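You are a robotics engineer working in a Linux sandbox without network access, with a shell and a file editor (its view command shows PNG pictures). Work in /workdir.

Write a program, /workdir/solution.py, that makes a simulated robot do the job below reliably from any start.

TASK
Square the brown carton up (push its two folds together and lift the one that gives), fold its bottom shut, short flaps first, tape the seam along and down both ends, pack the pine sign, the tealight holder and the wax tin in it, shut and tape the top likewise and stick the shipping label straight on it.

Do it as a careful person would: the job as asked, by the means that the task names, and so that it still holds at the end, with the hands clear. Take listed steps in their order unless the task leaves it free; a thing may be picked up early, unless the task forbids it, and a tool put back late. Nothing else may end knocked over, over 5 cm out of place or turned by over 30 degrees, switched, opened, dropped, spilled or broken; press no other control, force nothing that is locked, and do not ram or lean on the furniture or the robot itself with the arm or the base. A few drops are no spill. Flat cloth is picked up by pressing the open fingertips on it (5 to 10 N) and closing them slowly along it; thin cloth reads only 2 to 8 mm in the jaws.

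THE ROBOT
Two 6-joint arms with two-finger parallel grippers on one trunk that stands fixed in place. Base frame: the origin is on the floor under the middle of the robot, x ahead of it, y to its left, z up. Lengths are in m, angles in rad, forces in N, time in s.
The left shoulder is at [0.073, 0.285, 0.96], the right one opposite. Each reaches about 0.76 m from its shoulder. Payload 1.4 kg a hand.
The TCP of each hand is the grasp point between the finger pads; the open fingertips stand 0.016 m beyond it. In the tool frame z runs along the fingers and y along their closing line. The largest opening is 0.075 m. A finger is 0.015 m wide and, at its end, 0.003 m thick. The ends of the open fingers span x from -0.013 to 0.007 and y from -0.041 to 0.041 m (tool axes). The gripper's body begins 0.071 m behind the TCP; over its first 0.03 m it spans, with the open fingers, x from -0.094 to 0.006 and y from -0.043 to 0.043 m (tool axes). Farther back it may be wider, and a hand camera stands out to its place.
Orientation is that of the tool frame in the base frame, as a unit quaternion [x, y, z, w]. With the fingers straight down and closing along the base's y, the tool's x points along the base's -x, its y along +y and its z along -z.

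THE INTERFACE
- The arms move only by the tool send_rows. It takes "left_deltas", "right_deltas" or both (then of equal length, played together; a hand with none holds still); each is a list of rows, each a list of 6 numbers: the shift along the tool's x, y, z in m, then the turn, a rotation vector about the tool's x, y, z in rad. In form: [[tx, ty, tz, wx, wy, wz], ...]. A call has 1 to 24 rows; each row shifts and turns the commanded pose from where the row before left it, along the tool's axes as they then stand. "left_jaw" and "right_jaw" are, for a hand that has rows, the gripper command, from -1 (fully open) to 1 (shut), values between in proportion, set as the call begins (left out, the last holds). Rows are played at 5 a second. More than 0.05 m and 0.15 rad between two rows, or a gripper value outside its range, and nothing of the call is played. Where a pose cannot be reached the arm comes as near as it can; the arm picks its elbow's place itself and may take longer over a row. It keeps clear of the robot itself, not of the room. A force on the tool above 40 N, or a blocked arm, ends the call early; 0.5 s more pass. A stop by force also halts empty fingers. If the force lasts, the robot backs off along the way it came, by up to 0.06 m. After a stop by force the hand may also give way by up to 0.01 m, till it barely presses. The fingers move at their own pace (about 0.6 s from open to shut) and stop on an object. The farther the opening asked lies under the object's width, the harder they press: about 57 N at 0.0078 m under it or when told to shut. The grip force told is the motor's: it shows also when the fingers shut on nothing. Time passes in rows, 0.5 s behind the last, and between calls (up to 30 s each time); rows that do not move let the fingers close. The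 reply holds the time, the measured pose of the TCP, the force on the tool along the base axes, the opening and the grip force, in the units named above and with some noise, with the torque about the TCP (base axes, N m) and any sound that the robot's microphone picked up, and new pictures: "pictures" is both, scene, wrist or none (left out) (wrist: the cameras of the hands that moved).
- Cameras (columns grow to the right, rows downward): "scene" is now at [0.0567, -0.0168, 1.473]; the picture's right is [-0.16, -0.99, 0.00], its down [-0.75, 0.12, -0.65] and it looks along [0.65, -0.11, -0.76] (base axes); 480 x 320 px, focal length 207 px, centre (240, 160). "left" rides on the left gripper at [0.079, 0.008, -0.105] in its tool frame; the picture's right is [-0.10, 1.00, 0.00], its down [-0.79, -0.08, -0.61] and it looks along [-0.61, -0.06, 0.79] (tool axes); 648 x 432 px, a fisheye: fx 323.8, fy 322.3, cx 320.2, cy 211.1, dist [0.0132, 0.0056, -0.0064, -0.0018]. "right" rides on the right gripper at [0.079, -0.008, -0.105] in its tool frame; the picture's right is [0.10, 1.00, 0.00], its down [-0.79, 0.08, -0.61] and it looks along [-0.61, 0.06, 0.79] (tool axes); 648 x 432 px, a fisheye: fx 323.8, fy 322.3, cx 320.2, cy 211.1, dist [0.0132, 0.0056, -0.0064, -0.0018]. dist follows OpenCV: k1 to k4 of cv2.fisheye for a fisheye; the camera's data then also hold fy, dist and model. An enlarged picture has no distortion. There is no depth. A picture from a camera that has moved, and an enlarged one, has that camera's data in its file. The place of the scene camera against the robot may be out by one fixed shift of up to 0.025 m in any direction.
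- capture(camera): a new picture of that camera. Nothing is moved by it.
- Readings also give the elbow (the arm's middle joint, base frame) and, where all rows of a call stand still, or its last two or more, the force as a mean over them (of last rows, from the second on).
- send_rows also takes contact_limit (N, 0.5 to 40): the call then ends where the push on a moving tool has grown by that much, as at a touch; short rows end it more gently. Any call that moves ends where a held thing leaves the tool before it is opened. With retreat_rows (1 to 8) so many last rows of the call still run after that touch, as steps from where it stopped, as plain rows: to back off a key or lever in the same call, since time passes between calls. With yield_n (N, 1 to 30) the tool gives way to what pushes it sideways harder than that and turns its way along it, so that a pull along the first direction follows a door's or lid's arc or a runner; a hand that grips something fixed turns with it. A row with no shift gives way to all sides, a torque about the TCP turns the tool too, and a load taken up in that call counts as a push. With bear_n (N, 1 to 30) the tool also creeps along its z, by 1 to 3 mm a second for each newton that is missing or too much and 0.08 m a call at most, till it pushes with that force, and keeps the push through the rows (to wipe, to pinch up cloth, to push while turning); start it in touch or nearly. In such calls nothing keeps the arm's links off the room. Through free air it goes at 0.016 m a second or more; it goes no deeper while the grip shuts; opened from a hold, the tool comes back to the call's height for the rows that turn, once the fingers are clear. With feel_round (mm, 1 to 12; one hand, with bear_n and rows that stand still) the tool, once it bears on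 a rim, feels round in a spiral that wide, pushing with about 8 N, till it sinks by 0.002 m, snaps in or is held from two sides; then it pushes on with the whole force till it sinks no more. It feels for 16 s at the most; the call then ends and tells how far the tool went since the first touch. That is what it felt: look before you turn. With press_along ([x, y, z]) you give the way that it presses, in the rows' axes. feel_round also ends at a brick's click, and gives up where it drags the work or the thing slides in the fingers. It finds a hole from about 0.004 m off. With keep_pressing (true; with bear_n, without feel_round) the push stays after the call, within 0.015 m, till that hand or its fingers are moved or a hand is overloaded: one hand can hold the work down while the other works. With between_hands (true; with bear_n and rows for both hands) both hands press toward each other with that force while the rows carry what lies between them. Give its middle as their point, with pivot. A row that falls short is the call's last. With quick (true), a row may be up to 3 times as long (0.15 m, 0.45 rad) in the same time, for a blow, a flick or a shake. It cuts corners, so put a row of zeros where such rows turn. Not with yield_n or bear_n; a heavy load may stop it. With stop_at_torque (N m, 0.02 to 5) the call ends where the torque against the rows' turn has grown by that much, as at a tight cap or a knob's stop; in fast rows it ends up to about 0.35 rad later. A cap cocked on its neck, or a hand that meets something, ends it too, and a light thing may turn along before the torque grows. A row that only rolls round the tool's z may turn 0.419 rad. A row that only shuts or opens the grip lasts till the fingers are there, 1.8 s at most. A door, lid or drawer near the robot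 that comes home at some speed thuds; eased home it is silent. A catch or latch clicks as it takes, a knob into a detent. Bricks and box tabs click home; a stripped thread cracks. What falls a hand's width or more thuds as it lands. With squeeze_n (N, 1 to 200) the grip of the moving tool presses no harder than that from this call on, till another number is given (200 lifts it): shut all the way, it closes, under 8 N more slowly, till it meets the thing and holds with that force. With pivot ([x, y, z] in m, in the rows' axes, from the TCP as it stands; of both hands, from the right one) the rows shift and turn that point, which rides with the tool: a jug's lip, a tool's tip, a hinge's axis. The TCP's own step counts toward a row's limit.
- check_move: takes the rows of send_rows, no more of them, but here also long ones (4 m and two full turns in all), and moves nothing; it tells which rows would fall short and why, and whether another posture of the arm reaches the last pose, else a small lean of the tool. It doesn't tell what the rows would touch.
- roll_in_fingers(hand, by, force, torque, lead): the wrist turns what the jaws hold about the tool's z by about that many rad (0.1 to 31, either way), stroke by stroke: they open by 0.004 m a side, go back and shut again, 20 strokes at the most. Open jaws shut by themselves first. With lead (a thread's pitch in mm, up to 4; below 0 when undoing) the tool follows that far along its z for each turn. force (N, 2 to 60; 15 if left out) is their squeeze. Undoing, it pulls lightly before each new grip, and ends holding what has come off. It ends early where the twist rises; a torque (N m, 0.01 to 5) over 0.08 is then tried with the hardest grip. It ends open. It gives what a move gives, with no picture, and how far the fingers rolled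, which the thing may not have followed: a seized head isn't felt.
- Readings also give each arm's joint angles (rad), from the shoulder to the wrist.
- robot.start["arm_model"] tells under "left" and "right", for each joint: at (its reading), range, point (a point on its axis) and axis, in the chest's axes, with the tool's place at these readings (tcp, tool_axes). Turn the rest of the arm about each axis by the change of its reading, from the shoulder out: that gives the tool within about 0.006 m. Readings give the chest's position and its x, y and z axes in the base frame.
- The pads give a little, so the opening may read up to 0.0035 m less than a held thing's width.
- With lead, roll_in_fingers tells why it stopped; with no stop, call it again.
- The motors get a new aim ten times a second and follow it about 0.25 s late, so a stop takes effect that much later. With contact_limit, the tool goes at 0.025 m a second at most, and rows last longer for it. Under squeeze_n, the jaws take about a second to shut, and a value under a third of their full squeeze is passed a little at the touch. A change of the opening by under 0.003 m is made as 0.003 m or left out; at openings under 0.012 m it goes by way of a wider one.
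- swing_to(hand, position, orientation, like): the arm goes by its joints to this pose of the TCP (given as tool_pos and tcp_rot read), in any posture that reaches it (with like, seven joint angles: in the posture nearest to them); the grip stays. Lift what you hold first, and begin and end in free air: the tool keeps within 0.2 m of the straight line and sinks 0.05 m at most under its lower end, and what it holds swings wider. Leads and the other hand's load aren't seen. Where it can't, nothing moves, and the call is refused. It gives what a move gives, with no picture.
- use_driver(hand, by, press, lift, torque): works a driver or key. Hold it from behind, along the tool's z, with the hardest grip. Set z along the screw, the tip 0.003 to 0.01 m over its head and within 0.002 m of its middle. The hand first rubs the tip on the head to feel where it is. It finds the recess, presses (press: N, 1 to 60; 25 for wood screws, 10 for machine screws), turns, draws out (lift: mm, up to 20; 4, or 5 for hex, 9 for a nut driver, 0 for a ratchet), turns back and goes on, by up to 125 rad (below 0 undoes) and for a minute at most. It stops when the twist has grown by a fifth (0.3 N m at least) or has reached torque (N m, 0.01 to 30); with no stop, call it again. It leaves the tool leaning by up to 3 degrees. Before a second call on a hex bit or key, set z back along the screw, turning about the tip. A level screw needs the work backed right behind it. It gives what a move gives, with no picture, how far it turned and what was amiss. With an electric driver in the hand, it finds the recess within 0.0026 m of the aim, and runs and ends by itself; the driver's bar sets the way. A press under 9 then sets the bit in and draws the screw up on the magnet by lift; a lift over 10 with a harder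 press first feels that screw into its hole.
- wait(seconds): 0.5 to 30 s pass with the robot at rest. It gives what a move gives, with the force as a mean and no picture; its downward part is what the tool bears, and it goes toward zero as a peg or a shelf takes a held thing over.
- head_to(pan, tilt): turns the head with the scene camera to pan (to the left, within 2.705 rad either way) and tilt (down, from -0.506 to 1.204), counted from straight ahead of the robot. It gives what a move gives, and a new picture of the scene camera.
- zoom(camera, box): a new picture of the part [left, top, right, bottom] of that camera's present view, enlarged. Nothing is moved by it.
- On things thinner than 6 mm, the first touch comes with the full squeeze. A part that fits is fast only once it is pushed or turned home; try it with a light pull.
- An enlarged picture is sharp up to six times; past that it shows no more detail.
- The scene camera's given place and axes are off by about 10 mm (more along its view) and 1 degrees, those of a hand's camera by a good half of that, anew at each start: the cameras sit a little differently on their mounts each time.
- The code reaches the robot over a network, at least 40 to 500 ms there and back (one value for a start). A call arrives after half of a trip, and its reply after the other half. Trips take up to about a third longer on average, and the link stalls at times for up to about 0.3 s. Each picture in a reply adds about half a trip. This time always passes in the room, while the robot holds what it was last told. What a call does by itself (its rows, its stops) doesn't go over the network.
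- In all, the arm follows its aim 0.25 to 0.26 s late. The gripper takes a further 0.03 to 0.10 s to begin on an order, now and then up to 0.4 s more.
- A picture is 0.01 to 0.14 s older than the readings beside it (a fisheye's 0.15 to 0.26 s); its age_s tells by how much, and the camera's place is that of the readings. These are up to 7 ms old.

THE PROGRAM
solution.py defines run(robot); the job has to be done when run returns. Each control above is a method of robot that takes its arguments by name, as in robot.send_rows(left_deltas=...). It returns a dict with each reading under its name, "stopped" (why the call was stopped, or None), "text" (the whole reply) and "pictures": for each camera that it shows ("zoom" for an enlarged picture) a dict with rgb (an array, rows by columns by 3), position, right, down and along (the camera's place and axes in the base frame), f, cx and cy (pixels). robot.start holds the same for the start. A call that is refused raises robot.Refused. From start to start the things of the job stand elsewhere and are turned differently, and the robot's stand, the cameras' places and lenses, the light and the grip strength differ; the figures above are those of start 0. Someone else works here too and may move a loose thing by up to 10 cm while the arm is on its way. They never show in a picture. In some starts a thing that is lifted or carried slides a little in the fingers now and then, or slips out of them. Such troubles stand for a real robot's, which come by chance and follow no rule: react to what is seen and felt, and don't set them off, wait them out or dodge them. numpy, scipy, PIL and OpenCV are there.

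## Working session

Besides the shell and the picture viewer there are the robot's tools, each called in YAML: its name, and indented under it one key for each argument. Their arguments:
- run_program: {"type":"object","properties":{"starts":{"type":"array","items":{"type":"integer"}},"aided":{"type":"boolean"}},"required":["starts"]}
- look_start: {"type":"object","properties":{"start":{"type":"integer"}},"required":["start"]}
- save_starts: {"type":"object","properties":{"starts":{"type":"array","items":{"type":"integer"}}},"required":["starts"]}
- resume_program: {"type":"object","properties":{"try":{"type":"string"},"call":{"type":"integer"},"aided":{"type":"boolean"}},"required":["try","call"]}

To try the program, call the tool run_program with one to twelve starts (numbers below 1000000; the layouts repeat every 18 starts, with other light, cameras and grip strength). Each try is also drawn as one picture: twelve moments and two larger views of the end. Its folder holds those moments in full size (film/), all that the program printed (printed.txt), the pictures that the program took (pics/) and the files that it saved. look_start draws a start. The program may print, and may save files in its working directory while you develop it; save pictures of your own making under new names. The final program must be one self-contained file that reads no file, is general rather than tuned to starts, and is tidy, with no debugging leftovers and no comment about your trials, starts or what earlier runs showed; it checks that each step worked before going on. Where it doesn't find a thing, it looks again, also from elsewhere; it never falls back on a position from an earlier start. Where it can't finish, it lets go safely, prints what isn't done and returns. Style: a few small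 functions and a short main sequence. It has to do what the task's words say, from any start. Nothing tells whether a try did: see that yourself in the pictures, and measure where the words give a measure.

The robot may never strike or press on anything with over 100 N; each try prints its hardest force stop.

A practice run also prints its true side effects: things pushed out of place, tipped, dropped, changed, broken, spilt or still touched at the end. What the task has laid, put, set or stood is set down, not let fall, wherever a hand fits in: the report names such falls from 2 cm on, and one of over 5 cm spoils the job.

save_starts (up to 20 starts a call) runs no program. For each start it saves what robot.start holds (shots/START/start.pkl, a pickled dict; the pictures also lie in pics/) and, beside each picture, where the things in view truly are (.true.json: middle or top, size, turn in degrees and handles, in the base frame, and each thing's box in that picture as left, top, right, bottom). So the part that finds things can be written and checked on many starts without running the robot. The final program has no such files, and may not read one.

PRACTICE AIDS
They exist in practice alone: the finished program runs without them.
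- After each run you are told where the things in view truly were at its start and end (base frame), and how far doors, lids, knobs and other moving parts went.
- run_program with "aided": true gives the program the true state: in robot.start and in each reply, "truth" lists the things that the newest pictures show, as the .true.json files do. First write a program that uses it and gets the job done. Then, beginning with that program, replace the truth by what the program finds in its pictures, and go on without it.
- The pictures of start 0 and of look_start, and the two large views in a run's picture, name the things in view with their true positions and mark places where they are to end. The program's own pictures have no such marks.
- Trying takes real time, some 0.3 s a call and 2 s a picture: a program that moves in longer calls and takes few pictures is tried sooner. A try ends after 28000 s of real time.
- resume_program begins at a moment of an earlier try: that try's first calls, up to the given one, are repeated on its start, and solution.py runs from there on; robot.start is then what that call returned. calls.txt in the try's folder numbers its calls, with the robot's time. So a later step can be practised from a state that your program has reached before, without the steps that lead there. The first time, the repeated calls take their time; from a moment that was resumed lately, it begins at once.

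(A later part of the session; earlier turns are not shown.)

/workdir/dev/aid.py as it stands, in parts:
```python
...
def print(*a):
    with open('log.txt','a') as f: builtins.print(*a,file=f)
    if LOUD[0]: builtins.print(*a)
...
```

View /workdir/pics/a.png

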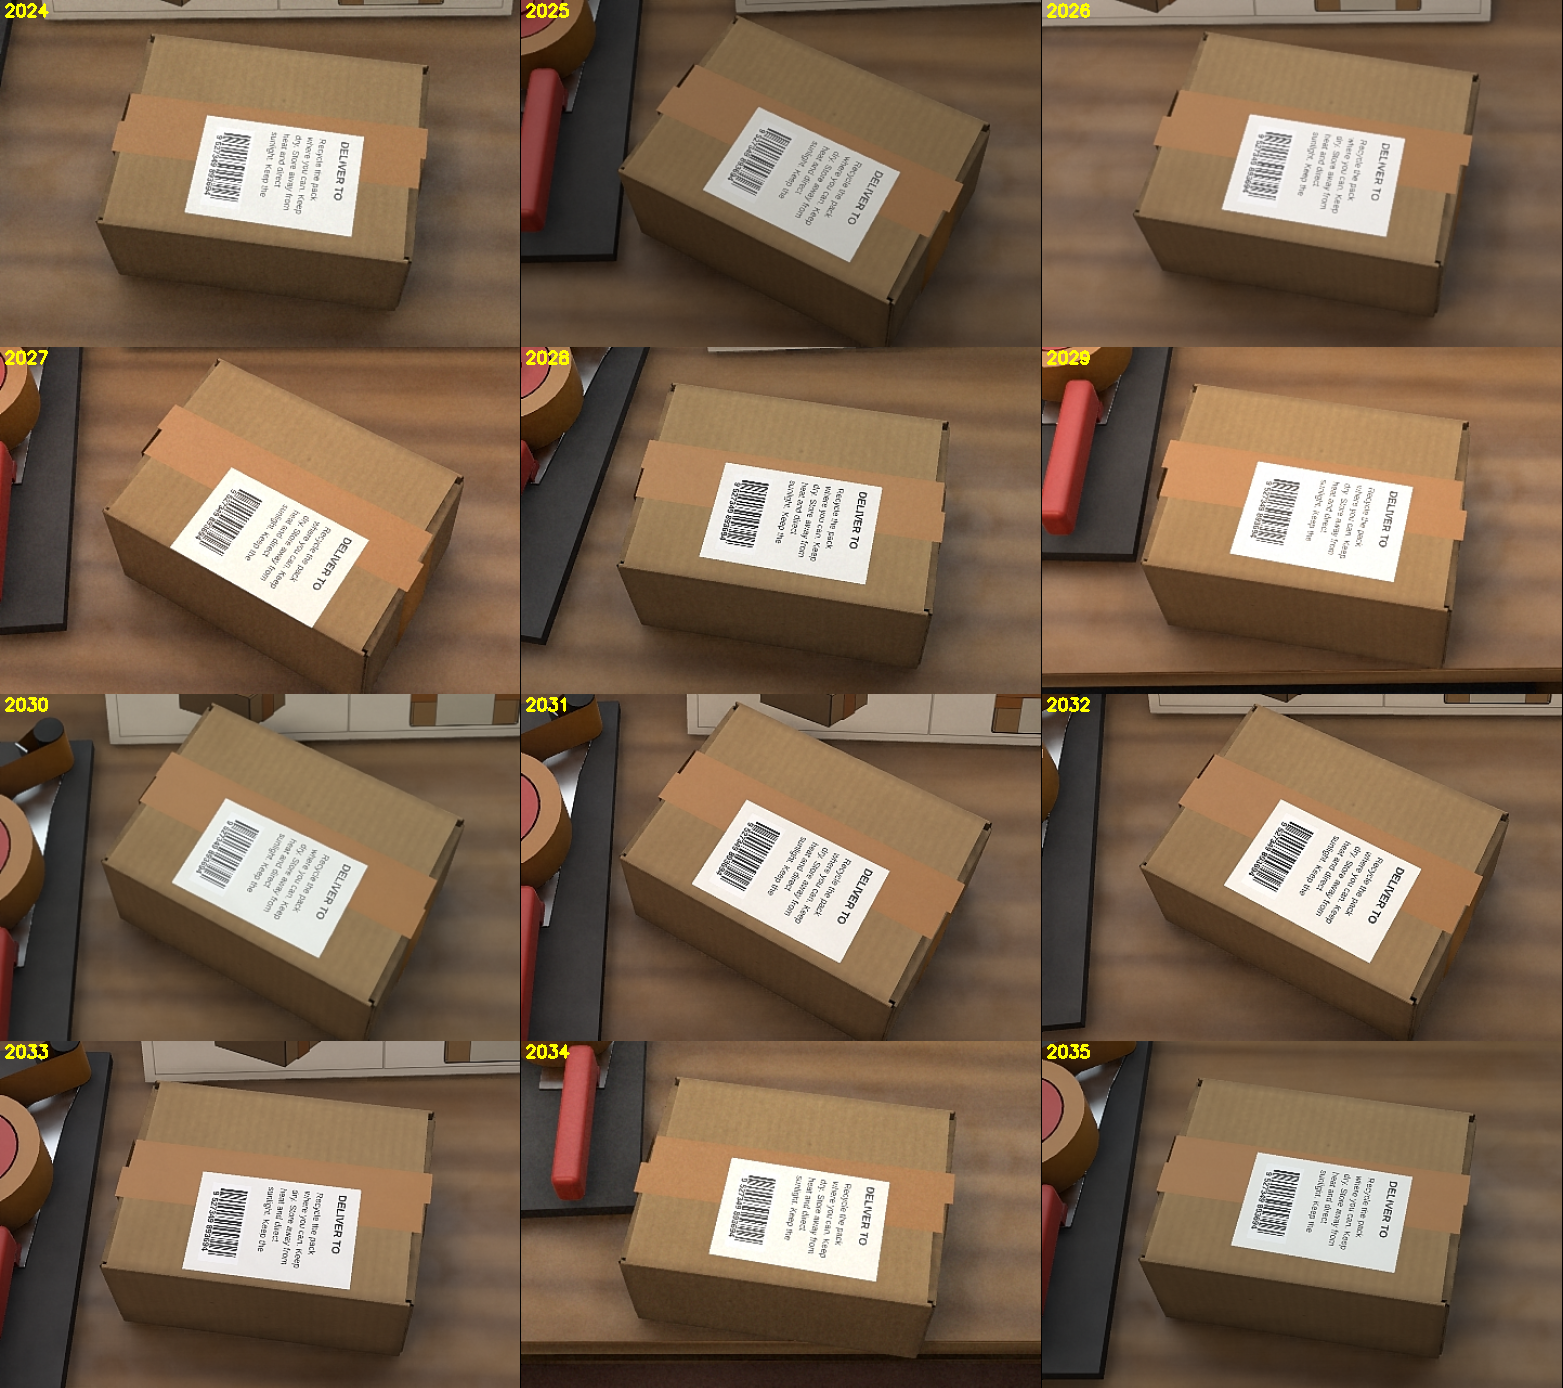

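```bash
cd /workdir && cat src/j_label.py; grep -n "def label_on\|def stuck_label\|def laid" -A14 src/d_head.py | head -40; sed -n 1,28p src/c_things.py
```

```text
# ---------------------------------------------------------------- the label

BITE = 0.019


def label_pinch(point, way, pitch):
    """The jaws one above the other at the label's end; way is level and runs along the label."""
    return Pose(point, frame(cos(pitch) * way - sin(pitch) * UP, np.cross(way, UP)))


def label_place(box, side):
    """On one of the long flaps, beside the seam."""
    return box.top + 0.03 * side * box.across


def laying(box, side, angle, lift=0.0):
    """The left hand, with the label's free end at its place and the label rising from there by angle."""
    end = label_place(box, side) - LABEL[0] / 2 * box.along
    return label_pinch(end + (LABEL[0] - BITE) * (cos(angle) * box.along + sin(angle) * UP) + lift * UP, -box.along, 35)


def laying_side(arms, box):
    """The flap on which the left hand can lay the label, and the room that it has there."""
    def room(side):
        return min(0.015, arms.room(['carton'], 0.012, left=[laying(box, side, *how) for how in ((42, 0.035), (25, 0), (8, 0))]))

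    side, = best(room, (-1, 1))
    return side, room(side)


def peel_label(arms, eyes):
    """Pinch the end that hangs over the feeder, less deeply if the feeder's plate is caught, and peel the label off backward and up."""
    def pinch(label, depth, up=0.0):
        return label_pinch(label.middle + label.axes @ [depth - LABEL[0] / 2, 0, up], label.axes[:, 0], pitch)

    def pinches(label, depth):
        arms.move(step=0.006, rest=2, left=pinch(label, depth))
        for _ in range(4):
            if norm(arms.lag('left') @ label.axes[:, ::2]) < 0.0035:
                break
            arms.trim('left', 0.7 * label.axes[:, 0], 0.7 * UP)
            arms.move(rest=2, left=pinch(label, depth))
        for opening, ahead, up in ((0.013, 0, 0), (0.0065, 0.002, 0.005), (0, 0.007, 0.013)):
            arms.move(rest=3, opening=opening, left=pinch(label, depth + ahead, up))  # DEV log(arms, 'pinched %s gap %s' % (fmt(1000 * arms.lag('left')), arms.gap('left')))
        if arms.gap('left') < 0.001:
            return True
        arms.move(rest=3, opening=0.03, left=pinch(label, depth))
        return False

    arms.arm['left'].take()
    pushed_in = (eyes.label().middle - eyes.fed_label.middle) @ eyes.fed_label.axes[:, 0]
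    depth = np.clip(0.015 - pushed_in, 0.003, 0.011) if pushed_in < 0.03 else 0.011
    pitch = np.interp(eyes.label().middle[0], [0.41, 0.48], [48, 36])
    label = approach(arms, eyes.label, lambda label: dict(left=pinch(label, depth).back(0.05)), opening=0.04)
    arms.move(step=0.008, rest=1, left=pinch(label, depth).back(0.025))
    arms.trim('left')
    expect(any(pinches(label, depth - less) for less in (0, 0.004, 0.008, 0.012)), 'more than the label is between the fingers')
    arms.move(step=0.008, left=pinch(label, depth - 0.022, 0.04))
    arms.move(step=0.015, left=pinch(label, depth - 0.04, 0.15))
    arms.arm['left'].take([(k * 0.025, -0.025, 0.07, 0.035) for k in (-1, 1)])


def lay_label(arms, eyes, side):
    """Line the hanging label up with the carton, touch down with its free end and lay it down from there."""
    held = box = approach(arms, eyes.carton_place, lambda box: dict(left=laying(box, side, 42, 0.04)))
    for _ in range(4):
        arms.move(step=0.01, rest=3, left=laying(held, side, 42, 0.025))
        end, yaw = eyes.held_label(*arms.reading('left'))
        off, askew = label_place(box, side) - LABEL[0] / 2 * box.along - end, wrap(box.yaw - 90 - yaw)  # DEV log(arms, 'off %s askew %.1f' % (off, askew))
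        if norm(off[:2]) < 0.006 and abs(askew) < 1.5:
            break
        turned = held._replace(yaw=held.yaw + askew)
        held = turned._replace(foot=held.foot + (off + laying(held, side, 90).point - laying(turned, side, 90).point) * [1, 1, 0])
    arms.arm['left'].take()
    arms.move(step=0.006, rest=1, left=laying(held, side, 42, 0.022 + off[2]))
    held = held._replace(foot=held.foot + box.along * (box.along @ (box.foot - held.foot)))
    arms.move(step=0.006, rest=2, left=[laying(held, side, angle) for angle in (30, 18, 8)])


def release_label(arms, box, side):
    """Hold the label down with the right fingers while the left ones let go."""
    def finger(*how):
        return on_seam('right', box, -0.035, 0.03 * side, *how)

    pinch = arms.aim('left')
    arms.travel(right=finger(0, 0.025), opening=0)
    arms.move(step=0.008, rest=1, right=[finger(), finger(8)])
    arms.grip(left=0.012)
    arms.move(step=0.006, left=[pinch.moved(0.03 * box.along + 0.003 * UP), pinch.moved(0.06 * box.along + 0.03 * UP)])
    arms.move(step=0.012, right=[finger(), finger(0, 0.03)])


def put_label(arms, eyes):
    """Turn the carton so that the label can be laid, and bring the label from its feeder, unless it is in the hand already."""
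    if eyes.label_waits():
        if laying_side(arms, eyes.carton())[1] < 0.012:
            slide(arms, eyes, eyes.site, -8)
            arms.park()
        peel_label(arms, eyes)
    eyes.label_side = laying_side(arms, eyes.box)[0]
    lay_label(arms, eyes, eyes.label_side)
    release_label(arms, eyes.box, eyes.label_side)


def rub_label(arms, eyes):
    """Stroke the label on while the left hand holds the carton, and see that it is straight."""
    def finger(along, *how):
        return on_seam('right', box, along, 0.03 * eyes.label_side, *how)

    def holder(*how):
        return on_seam('left', box, 0.085, -0.02 * eyes.label_side, *how)

    box = eyes.carton()
    arms.travel(left=holder(0, 0.03), right=finger(-0.04, 0, 0.03), opening=0)
    arms.move(step=0.008, rest=1, left=[holder(), holder(13)])
    for opening in (0, 0.048, 0.024):
        arms.move(opening=opening, right=finger(-0.04, 0, 0.02))
        box = eyes.carton()
        arms.reach(right=finger(0.05, 0, 0.014))
        arms.move(step=0.008, rest=1, right=[finger(0.05), finger(0.05, 7)])
        arms.move(step=0.015, rest=1, right=finger(-0.058, 7))
        arms.move(step=0.012, right=[finger(-0.055), finger(-0.05, 0, 0.02)])
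    arms.withdraw(*SIDE)
    arms.park()
    expect(abs(eyes.stuck_label(label_place(eyes.carton(), eyes.label_side))) < 8, 'the label is not straight')
196:    def stuck_label(self, place):
197-        """By how much the label that lies near a place on the carton is askew."""
198-        view, shape = self.look(place, 0.12), slab(LABEL, place[2] - 0.002)
199-        x = fit(view, shape, 'white', [*place[:2], self.box.yaw + 90], 0.04, 20)  # DEV overlay(view, 'stuck q%.2f %.2f %.2f' % view.quality(shape(x), 'white'), shape(x)); print('stuck', np.round(1000 * (x[:2] - place[:2])), round(x[2] - 90 - self.box.yaw, 1), self.th().get('shipping label'))
200-        expect(view.quality(shape(x), 'white')[2] > 0.5, 'the label is not on the carton')
201-        return x[2] - 90 - self.box.yaw
202-
203-    def foresee_gun(self, gun):
204-        self.lying_gun, self.things['gun'] = gun, gun.block()
205-
206-    def gun(self):
207-        """The lying gun, looked for where it should be and by its red hub; then on the whole left of the table."""
208-        board, known = self.things['black board'].middle, self.lying_gun
209-        view = self.look((board + known.block().middle) / 2 if known else board, 0.22)
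210-        guesses = [([*hub[:2], 0], 0.009, 180) for hub in view.peaks(2, *RED_HUB, board, (0.28, 0.28))]
# ---------------------------------------------------------------- the things

LYING, BOTTOM_UP, LYING_TAPED, UPRIGHT = range(4)
NEAR, FAR, LEFT_END, RIGHT_END = range(4)
HALF_LENGTH, HALF_WIDTH, LONG_HINGE, SHORT_HINGE, FLAP = 0.105, 0.075, 0.051, 0.047, 0.075
CARD, FLAT = 0.0035, 2
OPEN, SHUT = (0, 0, 0, 0), (90, 90, 90, 90)


class Carton(namedtuple('Carton', 'foot yaw turns skew flaps taped', defaults=(90, OPEN, False))):
    """foot: the middle of the side it rests on. turns: how often it has been tipped away from the robot; a fraction if it leans.
    skew: the angle between its walls. flaps: how far the four flaps that point up are folded in; taped: whether for good."""

    @property
    def axes(self):
        return yawed(self.yaw)

    @property
    def across(self):
        return self.axes[:, 0]

    @property
    def along(self):
        return self.axes[:, 1]

    @property
    def tilt(self):
        return 90 * (self.turns - BOTTOM_UP)
```

```bash
cd /workdir && cmp solution.py final_253.py && echo same && wc -l solution.py && python3 -c "import ast;ast.parse(open('solution.py').read());print('ok')" && grep -n -i -E "open\(|pickle|\.json|truth|imwrite|\.save\(" solution.py | head; grep -n -i -E "#.*(trial|start [0-9]|run [0-9]|earlier run|practice)" solution.py | head; tail -60 solution.py
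```

```text
same
2495 solution.py
ok
         ('laying the label on', put_label),
         ('rubbing the label on', rub_label)]
TRIES = 5


def let_go(arms, eyes):
    """Ease off, put back what is carried and take both hands out of the way."""
    for hand, arm in arms.arm.items():
        arm.bias = ZERO
        if arm.origin is not None and arms.gap(hand) < 0.01:
            arm.take()
    arms.things['carton'] = eyes.box.block()._replace(half=eyes.box.block().half + 0.02)
    pinching = {hand: 0.03 for hand, arm in arms.arm.items() if arm.origin is None and arm.opening < 0.0005 < arms.gap(hand)}
    with contextlib.suppress(Trouble):
        arms.move(rest=3, opening=pinching, **{hand: Pose(arms.where(hand, TIP), arms.reading(hand)[1]) for hand in SIDE})
    for hand, arm in arms.arm.items():
        for _ in range(4):
            with contextlib.suppress(Trouble):
                arms.withdraw(hand)
            if arms.things['carton'].gap(arms.where(hand)) > 0.02:
                break
        if arm.origin is not None:
            arms.move(step=0.015, **{hand: arms.aim(hand).moved(0.06 * UP)})
            arms.set_down(hand, arm.origin, 0.075)
    arms.park()


def attempt(arms, eyes, title, step, *what):
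    """Do a step; after trouble, let go, look at everything anew and try it again. Tells whether it is done."""
    for count in range(TRIES):
        eyes.retries = count
        try:
            if count:
                let_go(arms, eyes)
            if count and step is not look_round:
                eyes.take_stock()
            step(arms, eyes, *what)
            eyes.or_else = []
            return True
        except Exception as trouble:
            print(f'Trouble {title}: {trouble}')
    return False


def give_up(arms, eyes):
    """Let go of everything, and put the tape gun back if that can be done."""
    for step, *what in ((let_go,), (move_gun, 'home'))[:2 if eyes.gun_places else 1]:
            step(arms, eyes, *what)


def run(robot):
    arms = Arms(robot)
    eyes = Eyes(robot, arms)
    for index, step in enumerate(STEPS):
        if not attempt(arms, eyes, *step):
            give_up(arms, eyes)
            print('Not done: ' + '; '.join(title for title, *_ in STEPS[index:]) + '.')
            return
    print('The carton is packed, taped and labelled.')
```

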